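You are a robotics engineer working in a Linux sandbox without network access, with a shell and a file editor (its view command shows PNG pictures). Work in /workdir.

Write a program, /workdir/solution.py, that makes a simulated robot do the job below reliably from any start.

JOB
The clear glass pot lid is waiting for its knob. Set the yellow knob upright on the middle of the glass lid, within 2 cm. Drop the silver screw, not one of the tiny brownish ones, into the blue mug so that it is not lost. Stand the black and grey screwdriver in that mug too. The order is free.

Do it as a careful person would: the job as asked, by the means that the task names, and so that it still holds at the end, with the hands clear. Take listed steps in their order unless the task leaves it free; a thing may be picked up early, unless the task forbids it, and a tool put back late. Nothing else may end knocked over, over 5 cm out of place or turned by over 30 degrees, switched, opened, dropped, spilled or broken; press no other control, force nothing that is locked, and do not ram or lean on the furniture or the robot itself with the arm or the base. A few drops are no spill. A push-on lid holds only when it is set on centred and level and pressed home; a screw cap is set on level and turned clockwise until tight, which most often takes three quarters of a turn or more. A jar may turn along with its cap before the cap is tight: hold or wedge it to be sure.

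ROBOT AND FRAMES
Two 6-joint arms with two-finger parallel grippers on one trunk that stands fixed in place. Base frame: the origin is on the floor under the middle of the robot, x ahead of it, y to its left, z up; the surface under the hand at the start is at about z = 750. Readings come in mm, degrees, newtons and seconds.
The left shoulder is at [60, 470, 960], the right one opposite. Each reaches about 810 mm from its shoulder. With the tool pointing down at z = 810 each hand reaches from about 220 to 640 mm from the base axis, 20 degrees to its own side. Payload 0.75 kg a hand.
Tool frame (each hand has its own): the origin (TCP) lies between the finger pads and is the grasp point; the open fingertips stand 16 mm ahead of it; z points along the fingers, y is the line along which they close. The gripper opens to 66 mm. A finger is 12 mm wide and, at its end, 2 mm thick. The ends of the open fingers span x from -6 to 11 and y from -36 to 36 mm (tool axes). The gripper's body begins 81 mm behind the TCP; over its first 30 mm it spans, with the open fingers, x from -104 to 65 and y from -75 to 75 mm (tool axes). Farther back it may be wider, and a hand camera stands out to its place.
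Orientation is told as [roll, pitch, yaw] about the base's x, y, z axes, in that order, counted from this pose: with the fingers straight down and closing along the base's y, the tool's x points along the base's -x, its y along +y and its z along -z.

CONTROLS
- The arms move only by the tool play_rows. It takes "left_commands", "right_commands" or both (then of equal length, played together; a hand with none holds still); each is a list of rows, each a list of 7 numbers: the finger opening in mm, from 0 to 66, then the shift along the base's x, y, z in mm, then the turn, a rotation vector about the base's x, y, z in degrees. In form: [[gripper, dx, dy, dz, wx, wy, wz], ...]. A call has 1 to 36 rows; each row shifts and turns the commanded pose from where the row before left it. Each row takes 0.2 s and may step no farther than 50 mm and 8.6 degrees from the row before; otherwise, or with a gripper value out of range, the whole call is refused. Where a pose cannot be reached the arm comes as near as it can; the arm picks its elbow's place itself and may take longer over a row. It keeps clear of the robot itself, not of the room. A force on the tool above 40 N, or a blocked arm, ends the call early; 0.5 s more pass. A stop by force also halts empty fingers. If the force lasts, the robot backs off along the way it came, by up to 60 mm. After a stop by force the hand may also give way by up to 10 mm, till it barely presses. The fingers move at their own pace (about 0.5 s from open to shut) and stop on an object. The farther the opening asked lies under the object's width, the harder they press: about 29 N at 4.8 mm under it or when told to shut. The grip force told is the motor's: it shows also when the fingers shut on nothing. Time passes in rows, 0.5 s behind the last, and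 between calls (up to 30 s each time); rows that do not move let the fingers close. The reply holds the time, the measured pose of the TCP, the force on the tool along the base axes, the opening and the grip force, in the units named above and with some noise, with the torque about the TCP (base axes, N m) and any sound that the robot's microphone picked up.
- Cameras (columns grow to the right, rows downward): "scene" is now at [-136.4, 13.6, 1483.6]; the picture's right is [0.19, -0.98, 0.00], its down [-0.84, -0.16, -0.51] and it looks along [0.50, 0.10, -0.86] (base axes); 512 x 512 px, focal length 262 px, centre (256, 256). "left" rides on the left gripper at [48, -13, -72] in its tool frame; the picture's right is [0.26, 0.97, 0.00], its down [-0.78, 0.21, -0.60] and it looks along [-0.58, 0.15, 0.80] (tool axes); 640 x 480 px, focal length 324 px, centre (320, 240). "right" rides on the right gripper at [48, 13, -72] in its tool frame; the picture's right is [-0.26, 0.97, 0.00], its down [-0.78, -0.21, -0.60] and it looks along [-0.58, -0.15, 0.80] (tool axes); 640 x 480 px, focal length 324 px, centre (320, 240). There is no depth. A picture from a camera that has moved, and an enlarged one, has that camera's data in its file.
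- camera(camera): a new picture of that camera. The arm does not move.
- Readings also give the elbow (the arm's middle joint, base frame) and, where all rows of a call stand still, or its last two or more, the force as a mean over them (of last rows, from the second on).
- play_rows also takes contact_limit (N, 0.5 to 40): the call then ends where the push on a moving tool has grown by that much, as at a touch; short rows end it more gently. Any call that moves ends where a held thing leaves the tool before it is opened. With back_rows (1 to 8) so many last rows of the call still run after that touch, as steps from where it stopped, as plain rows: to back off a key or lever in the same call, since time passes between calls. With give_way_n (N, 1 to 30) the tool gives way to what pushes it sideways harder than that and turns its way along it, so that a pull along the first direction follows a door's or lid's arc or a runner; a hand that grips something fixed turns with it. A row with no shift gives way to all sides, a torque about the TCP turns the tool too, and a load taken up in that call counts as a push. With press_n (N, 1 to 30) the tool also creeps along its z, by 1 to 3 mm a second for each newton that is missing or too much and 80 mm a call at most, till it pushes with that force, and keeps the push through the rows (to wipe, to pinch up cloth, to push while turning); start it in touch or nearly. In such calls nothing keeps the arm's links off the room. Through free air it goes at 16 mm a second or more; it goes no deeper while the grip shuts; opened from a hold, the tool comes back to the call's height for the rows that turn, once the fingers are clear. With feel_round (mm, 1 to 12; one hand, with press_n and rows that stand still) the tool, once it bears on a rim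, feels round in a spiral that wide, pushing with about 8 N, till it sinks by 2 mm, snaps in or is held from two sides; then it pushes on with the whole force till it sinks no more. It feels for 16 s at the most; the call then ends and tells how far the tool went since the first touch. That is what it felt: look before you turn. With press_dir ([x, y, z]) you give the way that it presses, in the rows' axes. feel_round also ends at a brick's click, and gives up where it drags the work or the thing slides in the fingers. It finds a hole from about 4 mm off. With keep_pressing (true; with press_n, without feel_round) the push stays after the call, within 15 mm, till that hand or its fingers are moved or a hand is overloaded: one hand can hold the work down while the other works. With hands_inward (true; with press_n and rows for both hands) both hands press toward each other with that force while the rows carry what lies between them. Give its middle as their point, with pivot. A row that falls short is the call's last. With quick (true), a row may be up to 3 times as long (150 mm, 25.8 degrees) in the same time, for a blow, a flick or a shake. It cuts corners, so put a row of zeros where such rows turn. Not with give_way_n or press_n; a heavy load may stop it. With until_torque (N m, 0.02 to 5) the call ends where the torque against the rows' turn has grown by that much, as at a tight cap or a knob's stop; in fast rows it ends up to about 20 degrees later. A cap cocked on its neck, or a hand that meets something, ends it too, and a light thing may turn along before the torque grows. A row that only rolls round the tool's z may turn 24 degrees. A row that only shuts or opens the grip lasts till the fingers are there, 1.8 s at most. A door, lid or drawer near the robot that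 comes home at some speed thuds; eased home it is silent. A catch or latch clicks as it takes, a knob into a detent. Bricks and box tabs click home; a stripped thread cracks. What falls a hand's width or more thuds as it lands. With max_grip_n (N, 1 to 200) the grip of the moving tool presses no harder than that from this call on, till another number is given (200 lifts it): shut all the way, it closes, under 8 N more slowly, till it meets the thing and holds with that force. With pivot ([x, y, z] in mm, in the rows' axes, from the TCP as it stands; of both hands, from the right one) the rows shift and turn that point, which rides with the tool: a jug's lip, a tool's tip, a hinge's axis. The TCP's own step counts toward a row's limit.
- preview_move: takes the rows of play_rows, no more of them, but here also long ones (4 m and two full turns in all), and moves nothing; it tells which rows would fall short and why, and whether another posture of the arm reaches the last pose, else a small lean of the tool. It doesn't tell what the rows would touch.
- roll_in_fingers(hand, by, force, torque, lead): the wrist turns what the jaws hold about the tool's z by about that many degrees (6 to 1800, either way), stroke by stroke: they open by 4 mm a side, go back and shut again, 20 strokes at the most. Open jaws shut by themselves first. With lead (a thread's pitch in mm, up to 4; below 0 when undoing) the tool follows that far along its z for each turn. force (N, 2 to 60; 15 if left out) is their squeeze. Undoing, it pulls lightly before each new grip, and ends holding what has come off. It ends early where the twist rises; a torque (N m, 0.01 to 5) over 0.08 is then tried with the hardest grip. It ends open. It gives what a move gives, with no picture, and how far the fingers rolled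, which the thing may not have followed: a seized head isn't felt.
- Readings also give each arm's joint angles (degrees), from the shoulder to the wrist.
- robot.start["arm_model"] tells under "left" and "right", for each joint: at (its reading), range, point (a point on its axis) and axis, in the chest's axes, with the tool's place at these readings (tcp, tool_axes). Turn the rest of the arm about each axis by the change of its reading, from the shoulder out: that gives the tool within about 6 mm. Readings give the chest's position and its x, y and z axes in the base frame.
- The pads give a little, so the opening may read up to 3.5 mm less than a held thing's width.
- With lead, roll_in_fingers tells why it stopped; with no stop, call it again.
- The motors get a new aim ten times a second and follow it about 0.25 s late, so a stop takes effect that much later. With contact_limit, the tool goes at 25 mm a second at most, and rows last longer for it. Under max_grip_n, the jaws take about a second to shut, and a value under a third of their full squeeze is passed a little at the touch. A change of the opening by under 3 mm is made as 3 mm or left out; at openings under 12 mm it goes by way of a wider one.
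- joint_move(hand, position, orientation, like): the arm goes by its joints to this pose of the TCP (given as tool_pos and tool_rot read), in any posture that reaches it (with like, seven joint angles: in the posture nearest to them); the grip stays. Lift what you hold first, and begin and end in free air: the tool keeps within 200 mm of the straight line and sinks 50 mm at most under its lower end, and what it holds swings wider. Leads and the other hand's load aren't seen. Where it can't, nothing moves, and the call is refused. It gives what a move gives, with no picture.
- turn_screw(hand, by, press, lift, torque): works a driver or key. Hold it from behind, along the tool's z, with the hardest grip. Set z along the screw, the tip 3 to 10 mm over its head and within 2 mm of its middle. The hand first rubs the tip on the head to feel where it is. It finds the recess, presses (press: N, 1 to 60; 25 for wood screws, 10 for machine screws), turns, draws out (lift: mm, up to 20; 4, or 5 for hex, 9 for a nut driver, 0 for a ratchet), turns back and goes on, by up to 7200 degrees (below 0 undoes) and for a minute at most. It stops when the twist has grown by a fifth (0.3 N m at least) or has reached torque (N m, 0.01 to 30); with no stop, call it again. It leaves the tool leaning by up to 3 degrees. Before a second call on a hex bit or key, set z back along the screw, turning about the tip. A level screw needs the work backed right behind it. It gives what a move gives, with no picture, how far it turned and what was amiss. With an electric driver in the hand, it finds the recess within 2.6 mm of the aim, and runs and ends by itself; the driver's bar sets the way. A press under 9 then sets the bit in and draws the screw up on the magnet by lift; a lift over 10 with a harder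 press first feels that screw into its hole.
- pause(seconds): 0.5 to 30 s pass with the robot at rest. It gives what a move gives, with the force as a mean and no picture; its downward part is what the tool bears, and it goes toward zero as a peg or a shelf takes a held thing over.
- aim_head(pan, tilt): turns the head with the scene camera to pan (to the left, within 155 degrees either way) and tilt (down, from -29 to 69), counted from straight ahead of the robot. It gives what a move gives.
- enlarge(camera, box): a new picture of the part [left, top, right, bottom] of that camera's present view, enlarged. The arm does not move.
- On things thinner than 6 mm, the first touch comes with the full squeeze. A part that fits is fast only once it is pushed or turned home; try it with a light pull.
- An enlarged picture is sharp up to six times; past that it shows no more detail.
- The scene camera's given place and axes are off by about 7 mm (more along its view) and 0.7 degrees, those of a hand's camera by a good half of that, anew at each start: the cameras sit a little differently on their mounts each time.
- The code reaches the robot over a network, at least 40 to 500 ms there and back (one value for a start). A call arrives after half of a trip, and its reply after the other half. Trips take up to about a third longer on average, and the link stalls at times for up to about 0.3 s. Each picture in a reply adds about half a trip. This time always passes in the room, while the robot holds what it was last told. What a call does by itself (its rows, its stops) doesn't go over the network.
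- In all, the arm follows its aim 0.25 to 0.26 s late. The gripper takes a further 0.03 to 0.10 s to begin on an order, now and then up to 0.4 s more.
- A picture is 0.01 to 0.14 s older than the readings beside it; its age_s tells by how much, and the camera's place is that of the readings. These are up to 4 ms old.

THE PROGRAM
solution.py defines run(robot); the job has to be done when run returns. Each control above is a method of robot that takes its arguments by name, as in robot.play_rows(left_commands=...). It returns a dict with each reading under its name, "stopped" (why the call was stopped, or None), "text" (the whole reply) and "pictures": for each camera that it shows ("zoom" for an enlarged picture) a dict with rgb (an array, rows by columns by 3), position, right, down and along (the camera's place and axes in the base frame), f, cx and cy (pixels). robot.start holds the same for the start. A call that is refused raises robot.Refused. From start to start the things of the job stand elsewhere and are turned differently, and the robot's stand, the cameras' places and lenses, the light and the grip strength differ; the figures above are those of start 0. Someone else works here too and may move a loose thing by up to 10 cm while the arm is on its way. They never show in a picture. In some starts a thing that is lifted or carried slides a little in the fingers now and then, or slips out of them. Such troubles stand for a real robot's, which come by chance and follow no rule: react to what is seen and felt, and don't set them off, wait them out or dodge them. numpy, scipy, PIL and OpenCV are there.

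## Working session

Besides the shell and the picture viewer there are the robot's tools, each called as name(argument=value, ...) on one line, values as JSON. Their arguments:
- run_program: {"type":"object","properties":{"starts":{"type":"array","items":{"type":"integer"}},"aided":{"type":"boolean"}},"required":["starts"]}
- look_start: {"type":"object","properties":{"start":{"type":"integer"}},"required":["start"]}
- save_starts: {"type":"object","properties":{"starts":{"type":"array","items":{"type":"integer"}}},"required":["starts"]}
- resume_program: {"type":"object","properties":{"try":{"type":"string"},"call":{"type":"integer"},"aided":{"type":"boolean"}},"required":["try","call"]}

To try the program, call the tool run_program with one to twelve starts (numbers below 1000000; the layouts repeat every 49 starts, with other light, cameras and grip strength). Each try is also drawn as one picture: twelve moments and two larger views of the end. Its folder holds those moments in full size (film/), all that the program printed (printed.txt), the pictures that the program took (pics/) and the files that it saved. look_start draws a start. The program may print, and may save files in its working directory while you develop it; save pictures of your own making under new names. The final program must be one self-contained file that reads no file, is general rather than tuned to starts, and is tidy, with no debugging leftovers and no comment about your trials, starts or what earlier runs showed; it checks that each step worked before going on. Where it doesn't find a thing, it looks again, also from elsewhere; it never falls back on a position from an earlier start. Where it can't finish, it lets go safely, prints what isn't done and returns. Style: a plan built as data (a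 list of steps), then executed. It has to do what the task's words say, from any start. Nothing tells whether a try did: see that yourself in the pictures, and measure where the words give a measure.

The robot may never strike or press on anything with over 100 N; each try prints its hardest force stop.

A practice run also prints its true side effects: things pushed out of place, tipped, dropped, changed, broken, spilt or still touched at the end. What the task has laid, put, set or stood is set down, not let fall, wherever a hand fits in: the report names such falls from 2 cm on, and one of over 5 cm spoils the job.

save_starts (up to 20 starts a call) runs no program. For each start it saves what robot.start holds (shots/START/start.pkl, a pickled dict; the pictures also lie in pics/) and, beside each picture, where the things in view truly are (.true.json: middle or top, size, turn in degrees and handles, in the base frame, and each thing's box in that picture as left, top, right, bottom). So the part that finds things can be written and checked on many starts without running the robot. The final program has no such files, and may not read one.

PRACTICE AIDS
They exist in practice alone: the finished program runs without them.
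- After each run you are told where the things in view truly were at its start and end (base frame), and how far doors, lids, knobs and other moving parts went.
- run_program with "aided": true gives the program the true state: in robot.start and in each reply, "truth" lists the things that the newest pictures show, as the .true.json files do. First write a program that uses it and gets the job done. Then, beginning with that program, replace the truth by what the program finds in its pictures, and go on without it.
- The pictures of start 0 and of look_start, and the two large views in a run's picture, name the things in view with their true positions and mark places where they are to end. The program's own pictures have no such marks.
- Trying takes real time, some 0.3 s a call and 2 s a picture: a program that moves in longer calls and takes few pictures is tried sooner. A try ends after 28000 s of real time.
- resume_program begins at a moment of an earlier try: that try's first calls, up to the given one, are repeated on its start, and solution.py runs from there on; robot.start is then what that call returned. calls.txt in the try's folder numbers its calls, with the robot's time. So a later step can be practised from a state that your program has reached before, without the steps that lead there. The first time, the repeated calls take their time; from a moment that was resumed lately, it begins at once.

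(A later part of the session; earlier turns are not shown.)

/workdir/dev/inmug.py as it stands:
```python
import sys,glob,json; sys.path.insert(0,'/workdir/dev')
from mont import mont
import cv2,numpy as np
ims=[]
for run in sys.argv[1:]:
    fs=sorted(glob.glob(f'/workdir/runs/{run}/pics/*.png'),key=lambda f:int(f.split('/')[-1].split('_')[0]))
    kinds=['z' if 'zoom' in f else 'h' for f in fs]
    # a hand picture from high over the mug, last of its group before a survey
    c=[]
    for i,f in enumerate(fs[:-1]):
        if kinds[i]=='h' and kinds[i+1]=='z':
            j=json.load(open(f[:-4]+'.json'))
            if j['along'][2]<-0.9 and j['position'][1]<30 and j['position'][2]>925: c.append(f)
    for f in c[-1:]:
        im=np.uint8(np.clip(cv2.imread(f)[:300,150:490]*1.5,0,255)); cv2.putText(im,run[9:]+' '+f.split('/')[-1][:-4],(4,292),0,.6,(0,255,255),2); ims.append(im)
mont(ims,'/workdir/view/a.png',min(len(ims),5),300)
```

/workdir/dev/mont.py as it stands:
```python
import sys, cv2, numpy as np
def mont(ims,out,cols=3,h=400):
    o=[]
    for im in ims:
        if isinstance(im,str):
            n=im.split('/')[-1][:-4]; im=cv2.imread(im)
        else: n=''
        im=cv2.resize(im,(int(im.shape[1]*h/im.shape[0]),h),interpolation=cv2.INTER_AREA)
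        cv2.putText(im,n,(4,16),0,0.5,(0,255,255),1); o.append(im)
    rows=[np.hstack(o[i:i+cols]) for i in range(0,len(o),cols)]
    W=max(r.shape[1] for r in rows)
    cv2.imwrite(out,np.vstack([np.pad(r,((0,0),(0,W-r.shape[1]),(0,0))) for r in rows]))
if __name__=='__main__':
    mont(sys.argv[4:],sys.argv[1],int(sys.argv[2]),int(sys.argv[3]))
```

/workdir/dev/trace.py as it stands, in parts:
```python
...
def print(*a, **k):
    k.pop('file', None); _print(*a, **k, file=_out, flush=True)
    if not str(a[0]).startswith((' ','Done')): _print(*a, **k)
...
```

View /workdir/view/a.png

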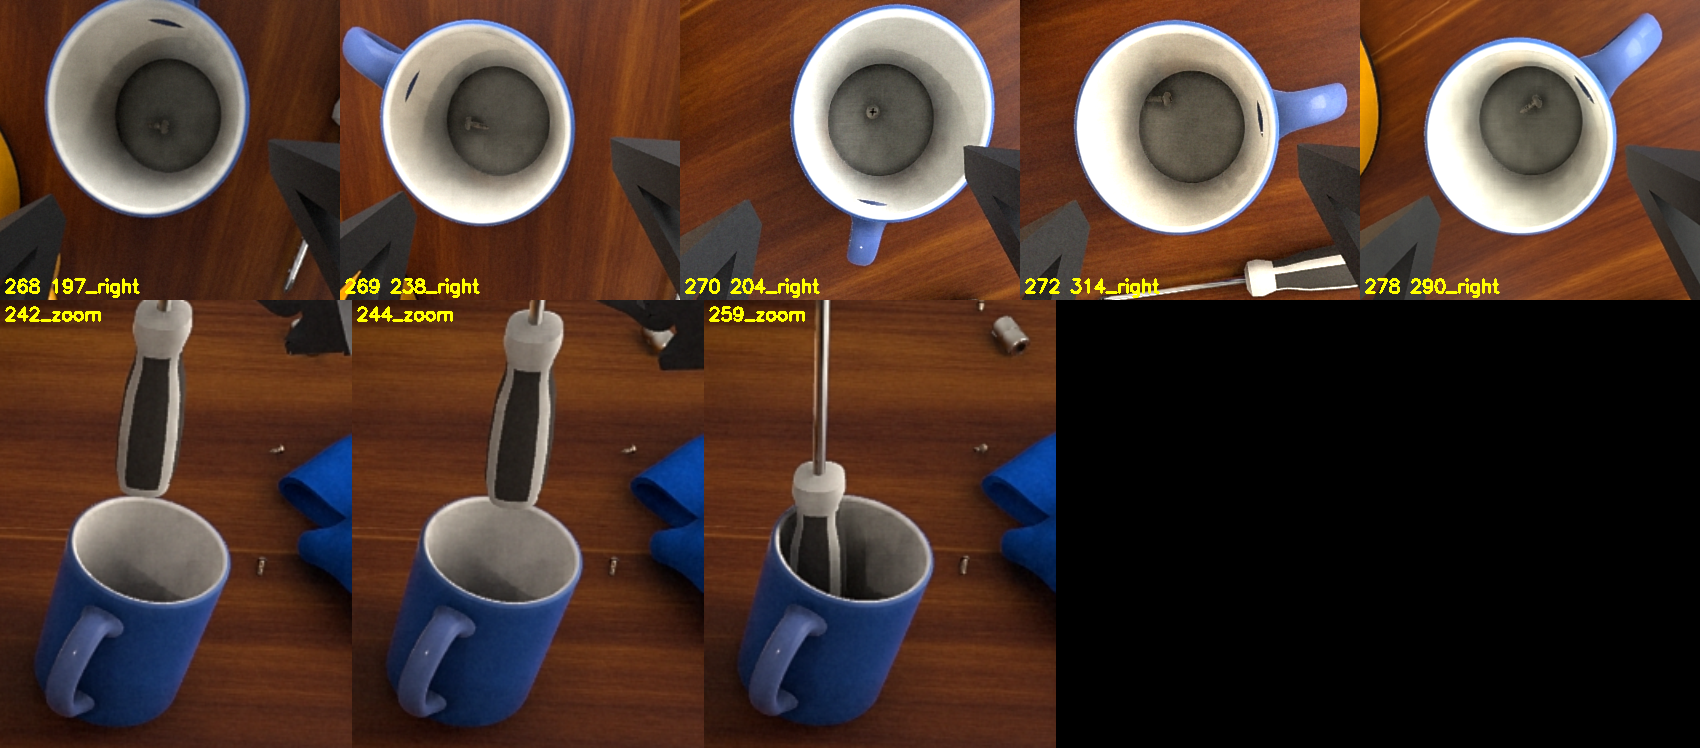

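run_program(starts=[280,281,282,283,284,285,286,287,288,289,290,292])

```text
start 280: the program ran to its end; ended at 367 s after 274 calls; force stops 0; side effects: none; picture: runs/045_start280/film.png
truly, at the start (base frame, mm): lid knob middle [304.0, 375.0, 762.0], turned -57.0 degrees; glass lid middle [633.0, 192.0, 761.0], turned 177.0 degrees; silver screw middle [327.0, 113.0, 757.0], turned 134.0 degrees; mug middle [490.0, -233.0, 797.0], turned -169.0 degrees; cross-head screwdriver middle [350.0, -152.0, 762.0], turned 0.0 degrees; round base cover middle [641.0, -58.0, 848.0], turned -90.0 degrees; black screw middle [641.0, -58.0, 844.0], turned -90.0 degrees; electric pot middle [610.0, -59.0, 802.0], turned -90.0 degrees; pot switch middle [670.0, 23.0, 826.0], turned to -12.0 degrees (shut -12.0, open 12.0)
truly, at the end (base frame, mm): lid knob middle [636.0, 189.0, 783.0], turned -27.0 degrees; glass lid middle [633.0, 192.0, 761.0], turned 177.0 degrees; silver screw middle [516.0, -237.0, 760.0], turned 123.0 degrees; mug middle [492.0, -234.0, 797.0], turned -171.0 degrees; cross-head screwdriver middle [506.0, -229.0, 869.0], turned -36.0 degrees; power bank middle [516.0, 530.0, 762.0], turned -85.0 degrees; microfibre cloth middle [596.0, -480.0, 772.0], its own corners [[626.0, -392.0, 753.0], [708.0, -560.0, 757.0], [566.0, -560.0, 759.0], [538.0, -400.0, 753.0]], 38% lying open; click pen middle [622.0, 430.0, 758.0], turned -104.0 degrees
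truly, parts that move: pot switch turns from -12 (shut) to 12 (open) degrees: -12 at the start, -12 to -12 on the way, -12 at the end; power bank button slides from 0 (shut) to 1 (open) mm: -0 at the start, -0 to -0 on the way, -0 at the end; cook lever slides from 0 (shut) to 12 (open) mm: -0 at the start, -0 to -0 on the way, -0 at the end; rice cooker lid turns from 0 (shut) to 93 (open) degrees: -0 at the start, -0 to -0 on the way, -0 at the end; lid latch turns from 0 (shut) to 60 (open) degrees: -0 at the start, -0 to -0 on the way, -0 at the end
Done: the knob stands on the middle of the lid
Done: the silver screw is in the mug
Done: the screwdriver stands in the mug

start 281: the program ran to its end; ended at 339 s after 240 calls; force stops 0; side effects: none; picture: runs/045_start281/film.png
truly, at the start (base frame, mm): lid knob middle [435.0, 365.0, 762.0], turned 121.0 degrees; glass lid middle [517.0, 157.0, 761.0], turned 88.0 degrees; silver screw middle [307.0, 100.0, 757.0], turned -122.0 degrees; mug middle [460.0, -158.0, 797.0], turned -90.0 degrees; cross-head screwdriver middle [350.0, -152.0, 762.0], turned 0.0 degrees; round base cover middle [641.0, -58.0, 848.0], turned -90.0 degrees
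truly, at the end (base frame, mm): lid knob middle [515.0, 153.0, 783.0], turned 153.0 degrees; glass lid middle [517.0, 157.0, 761.0], turned 88.0 degrees; mug middle [460.0, -158.0, 797.0], turned -90.0 degrees; cross-head screwdriver middle [448.0, -150.0, 869.0], turned -34.0 degrees; power bank middle [516.0, 530.0, 762.0], turned -85.0 degrees; microfibre cloth middle [596.0, -480.0, 772.0], its own corners [[626.0, -392.0, 753.0], [708.0, -560.0, 757.0], [566.0, -560.0, 759.0], [538.0, -400.0, 753.0]], 38% lying open; click pen middle [622.0, 430.0, 758.0], turned -104.0 degrees
truly, parts that move: power bank button slides from 0 (shut) to 1 (open) mm: -0 at the start, -0 to -0 on the way, -0 at the end; pen button slides from 0 (shut) to 5 (open) mm: -0 at the start, -0 to -0 on the way, -0 at the end; pot switch turns from -12 (shut) to 12 (open) degrees: -12 at the start, -12 to -12 on the way, -12 at the end; cook lever slides from 0 (shut) to 12 (open) mm: -0 at the start, -0 to -0 on the way, -0 at the end; lid latch turns from 0 (shut) to 60 (open) degrees: -0 at the start, -0 to -0 on the way, -0 at the end
Setback: the right arm was stopped: stopped in row 5 (right hand): the held thing left the tool; the commanded pose is now the measured one.
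Setback: the load slipped out of the fingers.
Done: the knob stands on the middle of the lid
Done: the silver screw is in the mug
Done: the screwdriver stands in the mug

start 282: the program ran to its end; ended at 376 s after 294 calls; force stops 0; side effects: none; picture: runs/045_start282/film.png
truly, at the start (base frame, mm): lid knob middle [371.0, 298.0, 762.0], turned -177.0 degrees; glass lid middle [591.0, 188.0, 761.0], turned -62.0 degrees; silver screw middle [379.0, 89.0, 757.0], turned 108.0 degrees; mug middle [481.0, -211.0, 797.0], turned -178.0 degrees; cross-head screwdriver middle [350.0, -152.0, 762.0], turned 0.0 degrees; round base cover middle [641.0, -58.0, 848.0], turned -90.0 degrees; electric pot middle [610.0, -59.0, 802.0], turned -90.0 degrees; pot switch middle [670.0, 23.0, 826.0], turned to -12.0 degrees (shut -12.0, open 12.0)
truly, at the end (base frame, mm): lid knob middle [592.0, 188.0, 783.0], turned 152.0 degrees; glass lid middle [591.0, 188.0, 761.0], turned -62.0 degrees; silver screw middle [509.0, -187.0, 760.0], turned -153.0 degrees; mug middle [481.0, -211.0, 797.0], turned -178.0 degrees; cross-head screwdriver middle [510.0, -182.0, 866.0], turned -12.0 degrees; power bank middle [516.0, 530.0, 762.0], turned -85.0 degrees; microfibre cloth middle [596.0, -480.0, 772.0], its own corners [[626.0, -392.0, 753.0], [708.0, -560.0, 757.0], [566.0, -560.0, 759.0], [538.0, -400.0, 753.0]], 38% lying open; click pen middle [622.0, 430.0, 758.0], turned -104.0 degrees
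truly, parts that move: pot switch turns from -12 (shut) to 12 (open) degrees: -12 at the start, -12 to -12 on the way, -12 at the end; power bank button slides from 0 (shut) to 1 (open) mm: -0 at the start, -0 to -0 on the way, -0 at the end; pen button slides from 0 (shut) to 5 (open) mm: -0 at the start, -0 to -0 on the way, -0 at the end; cook lever slides from 0 (shut) to 12 (open) mm: -0 at the start, -0 to -0 on the way, -0 at the end; rice cooker lid turns from 0 (shut) to 93 (open) degrees: -0 at the start, -0 to -0 on the way, -0 at the end; lid latch turns from 0 (shut) to 60 (open) degrees: -0 at the start, -0 to -0 on the way, -0 at the end
Done: the knob stands on the middle of the lid
Done: the silver screw is in the mug
Done: the screwdriver stands in the mug

start 283: the program ran to its end; ended at 489 s after 322 calls; force stops 0; side effects: none; picture: runs/045_start283/film.png
truly, at the start (base frame, mm): lid knob middle [395.0, 354.0, 762.0], turned 89.0 degrees; glass lid middle [621.0, 190.0, 761.0], turned 16.0 degrees; silver screw middle [444.0, 55.0, 757.0], turned -108.0 degrees; mug middle [577.0, -210.0, 797.0], turned 15.0 degrees; cross-head screwdriver middle [400.0, -102.0, 762.0], turned 0.0 degrees; round base cover middle [691.0, -8.0, 848.0], turned -90.0 degrees; electric pot middle [660.0, -9.0, 802.0], turned -90.0 degrees
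truly, at the end (base frame, mm): lid knob middle [627.0, 187.0, 783.0], turned 150.0 degrees; glass lid middle [621.0, 190.0, 761.0], turned 15.0 degrees; silver screw middle [578.0, -191.0, 760.0], turned 68.0 degrees; mug middle [577.0, -210.0, 797.0], turned 15.0 degrees; cross-head screwdriver middle [562.0, -215.0, 869.0], turned -17.0 degrees; power bank middle [566.0, 580.0, 762.0], turned -85.0 degrees
truly, parts that move: power bank button slides from 0 (shut) to 1 (open) mm: -0 at the start, -0 to -0 on the way, -0 at the end; lid latch turns from 0 (shut) to 60 (open) degrees: -0 at the start, -0 to -0 on the way, -0 at the end; pot switch turns from -12 (shut) to 12 (open) degrees: -12 at the start, -12 to -12 on the way, -12 at the end; rice cooker lid turns from 0 (shut) to 93 (open) degrees: -0 at the start, -0 to -0 on the way, -0 at the end; cook lever slides from 0 (shut) to 12 (open) mm: -0 at the start, -0 to -0 on the way, -0 at the end
Done: the knob stands on the middle of the lid
Done: the silver screw is in the mug
Done: the screwdriver stands in the mug

start 284: the program ran to its end; ended at 449 s after 307 calls; force stops 0; side effects: none; picture: runs/045_start284/film.png
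truly, at the start (base frame, mm): lid knob middle [404.0, 323.0, 762.0], turned 22.0 degrees; glass lid middle [603.0, 237.0, 761.0], turned -49.0 degrees; silver screw middle [407.0, 137.0, 757.0], turned 44.0 degrees; mug middle [510.0, -108.0, 797.0], turned -90.0 degrees; cross-head screwdriver middle [400.0, -102.0, 762.0], turned 0.0 degrees; round base cover middle [691.0, -8.0, 848.0], turned -90.0 degrees; electric pot middle [660.0, -9.0, 802.0], turned -90.0 degrees; pot switch middle [720.0, 73.0, 826.0], turned to -12.0 degrees (shut -12.0, open 12.0)
truly, at the end (base frame, mm): lid knob middle [609.0, 232.0, 783.0], turned -32.0 degrees; glass lid middle [603.0, 237.0, 761.0], turned -49.0 degrees; silver screw middle [514.0, -93.0, 760.0], turned -15.0 degrees; mug middle [510.0, -108.0, 797.0], turned -90.0 degrees; cross-head screwdriver middle [509.0, -58.0, 870.0], turned -4.0 degrees; power bank middle [566.0, 579.0, 762.0], turned -85.0 degrees
truly, parts that move: pot switch turns from -12 (shut) to 12 (open) degrees: -12 at the start, -12 to -12 on the way, -12 at the end; power bank button slides from 0 (shut) to 1 (open) mm: -0 at the start, -0 to -0 on the way, -0 at the end; cook lever slides from 0 (shut) to 12 (open) mm: -0 at the start, -0 to -0 on the way, -0 at the end; lid latch turns from 0 (shut) to 60 (open) degrees: -0 at the start, -0 to -0 on the way, -0 at the end
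Done: the knob stands on the middle of the lid
Done: the silver screw is in the mug
Done: the screwdriver stands in the mug

start 285: the program ran to its end; ended at 458 s after 292 calls; force stops 0; side effects: none; picture: runs/045_start285/film.png
truly, at the start (base frame, mm): lid knob middle [488.0, 291.0, 762.0], turned -5.0 degrees; glass lid middle [640.0, 162.0, 761.0], turned 125.0 degrees; silver screw middle [364.0, 88.0, 757.0], turned -179.0 degrees; mug middle [494.0, -251.0, 797.0], turned -159.0 degrees; cross-head screwdriver middle [400.0, -152.0, 762.0], turned 0.0 degrees
truly, at the end (base frame, mm): lid knob middle [642.0, 161.0, 783.0], turned -32.0 degrees; glass lid middle [640.0, 162.0, 761.0], turned 125.0 degrees; silver screw middle [509.0, -241.0, 760.0], turned 122.0 degrees; mug middle [495.0, -251.0, 797.0], turned -159.0 degrees; cross-head screwdriver middle [528.0, -242.0, 869.0], turned -9.0 degrees; power bank middle [566.0, 529.0, 762.0], turned -85.0 degrees
truly, parts that move: power bank button slides from 0 (shut) to 1 (open) mm: -0 at the start, -0 to -0 on the way, -0 at the end; pot switch turns from -12 (shut) to 12 (open) degrees: -12 at the start, -12 to -12 on the way, -12 at the end; lid latch turns from 0 (shut) to 60 (open) degrees: -0 at the start, -0 to -0 on the way, -0 at the end
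Done: the knob stands on the middle of the lid
Done: the silver screw is in the mug
Done: the screwdriver stands in the mug

start 286: the program ran to its end; ended at 313 s after 230 calls; force stops 0; side effects: none; picture: runs/045_start286/film.png
truly, at the start (base frame, mm): lid knob middle [323.0, 344.0, 762.0], turned 98.0 degrees; glass lid middle [556.0, 191.0, 761.0], turned 29.0 degrees; silver screw middle [326.0, -18.0, 757.0], turned 48.0 degrees; mug middle [472.0, -284.0, 797.0], turned -110.0 degrees; cross-head screwdriver middle [350.0, -152.0, 762.0], turned 0.0 degrees; round base cover middle [641.0, -58.0, 848.0], turned -90.0 degrees; pot switch middle [670.0, 23.0, 826.0], turned to -12.0 degrees (shut -12.0, open 12.0); electric pot middle [610.0, -59.0, 802.0], turned -90.0 degrees
truly, at the end (base frame, mm): lid knob middle [562.0, 189.0, 783.0], turned 149.0 degrees; glass lid middle [556.0, 191.0, 761.0], turned 28.0 degrees; mug middle [472.0, -284.0, 797.0], turned -110.0 degrees; cross-head screwdriver middle [476.0, -235.0, 871.0], turned -65.0 degrees; power bank middle [516.0, 530.0, 762.0], turned -85.0 degrees; microfibre cloth middle [596.0, -480.0, 772.0], its own corners [[626.0, -392.0, 753.0], [708.0, -560.0, 757.0], [566.0, -560.0, 759.0], [538.0, -400.0, 753.0]], 38% lying open; click pen middle [622.0, 430.0, 758.0], turned -104.0 degrees
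truly, parts that move: pot switch turns from -12 (shut) to 12 (open) degrees: -12 at the start, -12 to -12 on the way, -12 at the end; power bank button slides from 0 (shut) to 1 (open) mm: -0 at the start, -0 to -0 on the way, -0 at the end; cook lever slides from 0 (shut) to 12 (open) mm: -0 at the start, -0 to -0 on the way, -0 at the end; lid latch turns from 0 (shut) to 60 (open) degrees: -0 at the start, -0 to -0 on the way, -0 at the end
Done: the knob stands on the middle of the lid
Done: the silver screw is in the mug
Done: the screwdriver stands in the mug

start 287: the program ran to its end; ended at 283 s after 216 calls; force stops 0; side effects: none; picture: runs/045_start287/film.png
truly, at the start (base frame, mm): lid knob middle [346.0, 407.0, 762.0], turned 166.0 degrees; glass lid middle [588.0, 238.0, 761.0], turned 152.0 degrees; silver screw middle [442.0, 0.0, 757.0], turned 144.0 degrees; mug middle [479.0, -192.0, 797.0], turned -22.0 degrees; cross-head screwdriver middle [350.0, -102.0, 762.0], turned 0.0 degrees; round base cover middle [641.0, -8.0, 848.0], turned -90.0 degrees; pot switch middle [670.0, 73.0, 826.0], turned to -12.0 degrees (shut -12.0, open 12.0); electric pot middle [610.0, -9.0, 802.0], turned -90.0 degrees
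truly, at the end (base frame, mm): lid knob middle [593.0, 236.0, 783.0], turned 153.0 degrees; glass lid middle [588.0, 238.0, 761.0], turned 152.0 degrees; mug middle [479.0, -192.0, 797.0], turned -22.0 degrees; cross-head screwdriver middle [463.0, -185.0, 869.0], turned -3.0 degrees; power bank middle [516.0, 580.0, 762.0], turned -85.0 degrees; microfibre cloth middle [596.0, -430.0, 772.0], its own corners [[626.0, -342.0, 753.0], [708.0, -510.0, 757.0], [566.0, -510.0, 759.0], [538.0, -350.0, 753.0]], 38% lying open; click pen middle [622.0, 480.0, 758.0], turned -104.0 degrees
truly, parts that move: pot switch turns from -12 (shut) to 12 (open) degrees: -12 at the start, -12 to -12 on the way, -12 at the end; power bank button slides from 0 (shut) to 1 (open) mm: -0 at the start, -0 to -0 on the way, -0 at the end; pen button slides from 0 (shut) to 5 (open) mm: -0 at the start, -0 to -0 on the way, -0 at the end; lid latch turns from 0 (shut) to 60 (open) degrees: -0 at the start, -0 to -0 on the way, -0 at the end; cook lever slides from 0 (shut) to 12 (open) mm: -0 at the start, -0 to -0 on the way, -0 at the end
Done: the knob stands on the middle of the lid
Done: the silver screw is in the mug
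Done: the screwdriver stands in the mug

start 288: the program ran to its end; ended at 346 s after 277 calls; force stops 0; side effects: none; picture: runs/045_start288/film.png
truly, at the start (base frame, mm): lid knob middle [307.0, 311.0, 762.0], turned -174.0 degrees; glass lid middle [527.0, 303.0, 761.0], turned -53.0 degrees; silver screw middle [436.0, 168.0, 757.0], turned -149.0 degrees; mug middle [569.0, -127.0, 797.0], turned 6.0 degrees; cross-head screwdriver middle [350.0, -52.0, 762.0], turned 0.0 degrees; round base cover middle [641.0, 42.0, 848.0], turned -90.0 degrees
truly, at the end (base frame, mm): lid knob middle [529.0, 300.0, 783.0], turned 164.0 degrees; glass lid middle [527.0, 303.0, 761.0], turned -53.0 degrees; silver screw middle [544.0, -125.0, 760.0], turned -77.0 degrees; mug middle [569.0, -127.0, 797.0], turned 6.0 degrees; cross-head screwdriver middle [565.0, -102.0, 867.0], turned -24.0 degrees; power bank middle [516.0, 629.0, 762.0], turned -85.0 degrees; microfibre cloth middle [596.0, -380.0, 772.0], its own corners [[626.0, -292.0, 753.0], [708.0, -460.0, 757.0], [566.0, -461.0, 759.0], [538.0, -300.0, 753.0]], 38% lying open; click pen middle [622.0, 530.0, 758.0], turned -104.0 degrees
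truly, parts that move: power bank button slides from 0 (shut) to 1 (open) mm: -0 at the start, -0 to -0 on the way, -0 at the end; pot switch turns from -12 (shut) to 12 (open) degrees: -12 at the start, -12 to -12 on the way, -12 at the end; rice cooker lid turns from 0 (shut) to 93 (open) degrees: -0 at the start, -0 to -0 on the way, -0 at the end; cook lever slides from 0 (shut) to 12 (open) mm: -0 at the start, -0 to -0 on the way, -0 at the end; lid latch turns from 0 (shut) to 60 (open) degrees: -0 at the start, -0 to -0 on the way, -0 at the end
Done: the knob stands on the middle of the lid
Done: the silver screw is in the mug
Done: the screwdriver stands in the mug

start 289: the program ran to its end; ended at 311 s after 255 calls; force stops 0; side effects: none; picture: runs/045_start289/film.png
truly, at the start (base frame, mm): lid knob middle [329.0, 445.0, 762.0], turned -32.0 degrees; glass lid middle [407.0, 264.0, 761.0], turned 140.0 degrees; silver screw middle [420.0, 12.0, 757.0], turned 109.0 degrees; mug middle [470.0, -208.0, 797.0], turned -10.0 degrees; cross-head screwdriver middle [350.0, -102.0, 762.0], turned 0.0 degrees; round base cover middle [641.0, -8.0, 848.0], turned -90.0 degrees; pot switch middle [670.0, 73.0, 826.0], turned to -12.0 degrees (shut -12.0, open 12.0); electric pot middle [610.0, -9.0, 802.0], turned -90.0 degrees
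truly, at the end (base frame, mm): lid knob middle [408.0, 263.0, 783.0], turned -32.0 degrees; glass lid middle [407.0, 264.0, 761.0], turned 140.0 degrees; mug middle [470.0, -208.0, 797.0], turned -10.0 degrees; cross-head screwdriver middle [465.0, -178.0, 866.0], turned -26.0 degrees; power bank middle [516.0, 579.0, 762.0], turned -85.0 degrees; microfibre cloth middle [596.0, -430.0, 772.0], its own corners [[626.0, -342.0, 753.0], [708.0, -510.0, 757.0], [566.0, -511.0, 759.0], [538.0, -350.0, 753.0]], 38% lying open; click pen middle [622.0, 480.0, 758.0], turned -104.0 degrees
truly, parts that move: pot switch turns from -12 (shut) to 12 (open) degrees: -12 at the start, -12 to -12 on the way, -12 at the end; power bank button slides from 0 (shut) to 1 (open) mm: -0 at the start, -0 to -0 on the way, -0 at the end
Setback: the knob is not where it was.
Done: the knob stands on the middle of the lid
Done: the silver screw is in the mug
Done: the screwdriver stands in the mug

start 290: the program ran to its end; ended at 508 s after 318 calls; force stops 0; side effects: none; picture: runs/045_start290/film.png
truly, at the start (base frame, mm): lid knob middle [278.0, 444.0, 762.0], turned 15.0 degrees; glass lid middle [392.0, 289.0, 761.0], turned 97.0 degrees; silver screw middle [326.0, 92.0, 757.0], turned 104.0 degrees; mug middle [410.0, -58.0, 797.0], turned -90.0 degrees; cross-head screwdriver middle [300.0, -52.0, 762.0], turned 0.0 degrees; round base cover middle [591.0, 42.0, 848.0], turned -90.0 degrees; black screw middle [591.0, 42.0, 844.0], turned -90.0 degrees; electric pot middle [560.0, 41.0, 802.0], turned -90.0 degrees; pot switch middle [620.0, 123.0, 826.0], turned to -12.0 degrees (shut -12.0, open 12.0)
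truly, at the end (base frame, mm): lid knob middle [397.0, 290.0, 783.0], turned -27.0 degrees; glass lid middle [392.0, 289.0, 761.0], turned 97.0 degrees; mug middle [410.0, -58.0, 797.0], turned -90.0 degrees; cross-head screwdriver middle [398.0, -43.0, 869.0], turned -11.0 degrees; power bank middle [466.0, 629.0, 762.0], turned -85.0 degrees; microfibre cloth middle [546.0, -380.0, 772.0], its own corners [[576.0, -292.0, 753.0], [658.0, -460.0, 757.0], [516.0, -461.0, 759.0], [488.0, -300.0, 753.0]], 38% lying open; click pen middle [572.0, 530.0, 758.0], turned -104.0 degrees
truly, parts that move: pot switch turns from -12 (shut) to 12 (open) degrees: -12 at the start, -12 to -12 on the way, -12 at the end; power bank button slides from 0 (shut) to 1 (open) mm: -0 at the start, -0 to -0 on the way, -0 at the end; lid latch turns from 0 (shut) to 60 (open) degrees: -0 at the start, -0 to -0 on the way, -0 at the end; pen button slides from 0 (shut) to 5 (open) mm: -0 at the start, -0 to -0 on the way, -0 at the end; cook lever slides from 0 (shut) to 12 (open) mm: -0 at the start, -0 to -0 on the way, -0 at the end; rice cooker lid turns from 0 (shut) to 93 (open) degrees: -0 at the start, -0 to -0 on the way, -0 at the end
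Setback: the silver screw is nowhere to be seen.
Done: the knob stands on the middle of the lid
Done: the silver screw is in the mug
Done: the screwdriver stands in the mug

start 292: the program ran to its end; ended at 350 s after 281 calls; force stops 0; side effects: none; picture: runs/045_start292/film.png
truly, at the start (base frame, mm): lid knob middle [274.0, 278.0, 762.0], turned -126.0 degrees; glass lid middle [438.0, 304.0, 761.0], turned 0.0 degrees; silver screw middle [452.0, 178.0, 757.0], turned -171.0 degrees; mug middle [457.0, -126.0, 797.0], turned -163.0 degrees; cross-head screwdriver middle [300.0, -52.0, 762.0], turned 0.0 degrees; round base cover middle [591.0, 42.0, 848.0], turned -90.0 degrees; black screw middle [591.0, 42.0, 844.0], turned -90.0 degrees; electric pot middle [560.0, 41.0, 802.0], turned -90.0 degrees; pot switch middle [620.0, 123.0, 826.0], turned to -12.0 degrees (shut -12.0, open 12.0); lid latch middle [763.0, -109.0, 922.0], turned to -0.0 degrees (shut 0.0, open 60.0); microfibre cloth middle [546.0, -380.0, 772.0], its own corners [[576.0, -292.0, 753.0], [658.0, -460.0, 757.0], [516.0, -461.0, 759.0], [488.0, -300.0, 753.0]], 38% lying open
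truly, at the end (base frame, mm): lid knob middle [448.0, 303.0, 783.0], turned -32.0 degrees; glass lid middle [438.0, 304.0, 761.0], turned 0.0 degrees; silver screw middle [476.0, -124.0, 760.0], turned 101.0 degrees; mug middle [457.0, -126.0, 797.0], turned -163.0 degrees; cross-head screwdriver middle [477.0, -89.0, 871.0], turned -20.0 degrees; power bank middle [466.0, 629.0, 762.0], turned -85.0 degrees; microfibre cloth middle [546.0, -380.0, 772.0], its own corners [[576.0, -292.0, 753.0], [658.0, -460.0, 757.0], [516.0, -461.0, 759.0], [488.0, -300.0, 753.0]], 38% lying open; click pen middle [572.0, 530.0, 758.0], turned -104.0 degrees
truly, parts that move: pot switch turns from -12 (shut) to 12 (open) degrees: -12 at the start, -12 to -12 on the way, -12 at the end; lid latch turns from 0 (shut) to 60 (open) degrees: -0 at the start, -0 to -0 on the way, -0 at the end; power bank button slides from 0 (shut) to 1 (open) mm: -0 at the start, -0 to -0 on the way, -0 at the end; pen button slides from 0 (shut) to 5 (open) mm: -0 at the start, -0 to -0 on the way, -0 at the end; rice cooker lid turns from 0 (shut) to 93 (open) degrees: -0 at the start, -0 to -0 on the way, -0 at the end; cook lever slides from 0 (shut) to 12 (open) mm: -0 at the start, -0 to -0 on the way, -0 at the end
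Done: the knob stands on the middle of the lid
Done: the silver screw is in the mug
Done: the screwdriver stands in the mug
```

```bash
cd /workdir && python3 dev/inmug.py 045_start281 045_start286 045_start287 045_start289 045_start290 && python3 - <<'E'
for run in ('045_start290','045_start281'):
    L=[l.split() for l in open(f'runs/{run}/calls.txt') if l[0].isdigit()]
    out=[];prev=None
    for l in L:
        k=l[3]
        if k==prev: out[-1][2]+=1
        else: out.append([l[0],l[1],1,k]); prev=k
    s=''.join({'pla':'p','cam':'c','enl':'E','pre':'','joi':'J','aim':''}[k[:3]]+(str(n) if n>3 else '')+(f'@{a}\n' if k[:3]=='enl' and n>3 else '') for a,t,n,k in out)
    print(run); print(s)
E
```

```text
045_start290
cJpJpcpcpcpcpcpcpcpcpcpE6@29
pcpcpcp20pcpcp17E6@87
4pcpcpcpcpcp10cp11cp10cp9cp5pcpcp7E6@171
pcpcpcpcpE6@188
pcpcpcpcpcpcpcpcpcpcpcpcpcpcpcpcpcpcpcpcpE6@240
pcpcpcpE6@255
pcpcpcp19EpEp21E6@313

045_start281
cJpJpcpcpcpcpcpcpE6@23
pcpcpcp16pcpcp16E6@77
pcpcpcpcpcp10cp12cp5pcpcp6E6@139
pcpE6@149
pcpcpcp15Jp4E6@184
pcpcpcp17EpEp16E6@235
```

View /workdir/view/a.png

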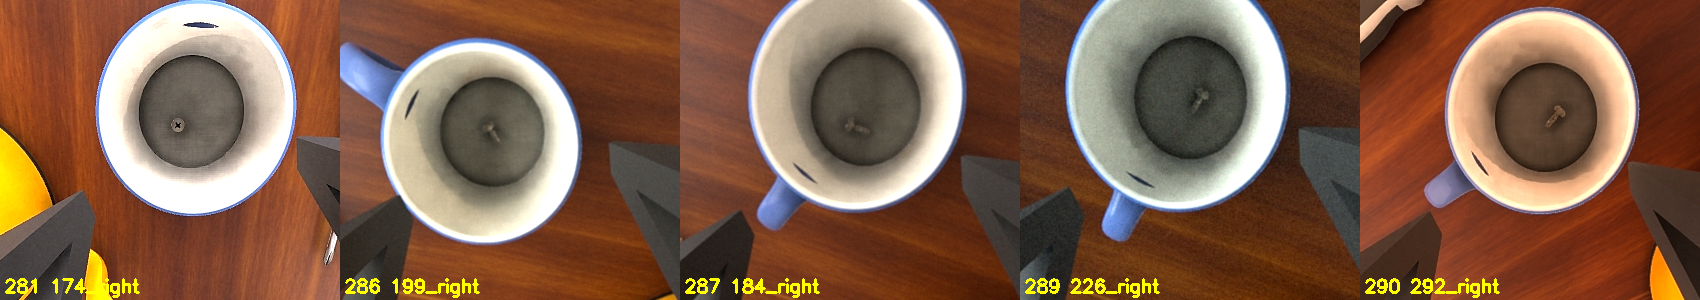

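```bash
cd /workdir && cmp solution.py final_candidate_3.py && echo same && wc -l solution.py && ls && ls runs | tail -30 && cat runs/045_start290/printed.txt | head -60
```

```text
same
1397 solution.py
__pycache__
dev
final_candidate_1.py
final_candidate_2.py
final_candidate_3.py
mk.sh
pics
runs
shots
solution.py
src
start0
view
043_start308
043_start356
043_start357
043_start405
043_start406
043_start454
044_start268
044_start269
044_start270
044_start271
044_start272
044_start273
044_start274
044_start275
044_start276
044_start277
044_start278
044_start279
045_start280
045_start281
045_start282
045_start283
045_start284
045_start285
045_start286
045_start287
045_start288
045_start289
045_start290
045_start292
Setback: the silver screw is nowhere to be seen.
Done: the knob stands on the middle of the lid
Done: the silver screw is in the mug
Done: the screwdriver stands in the mug
```

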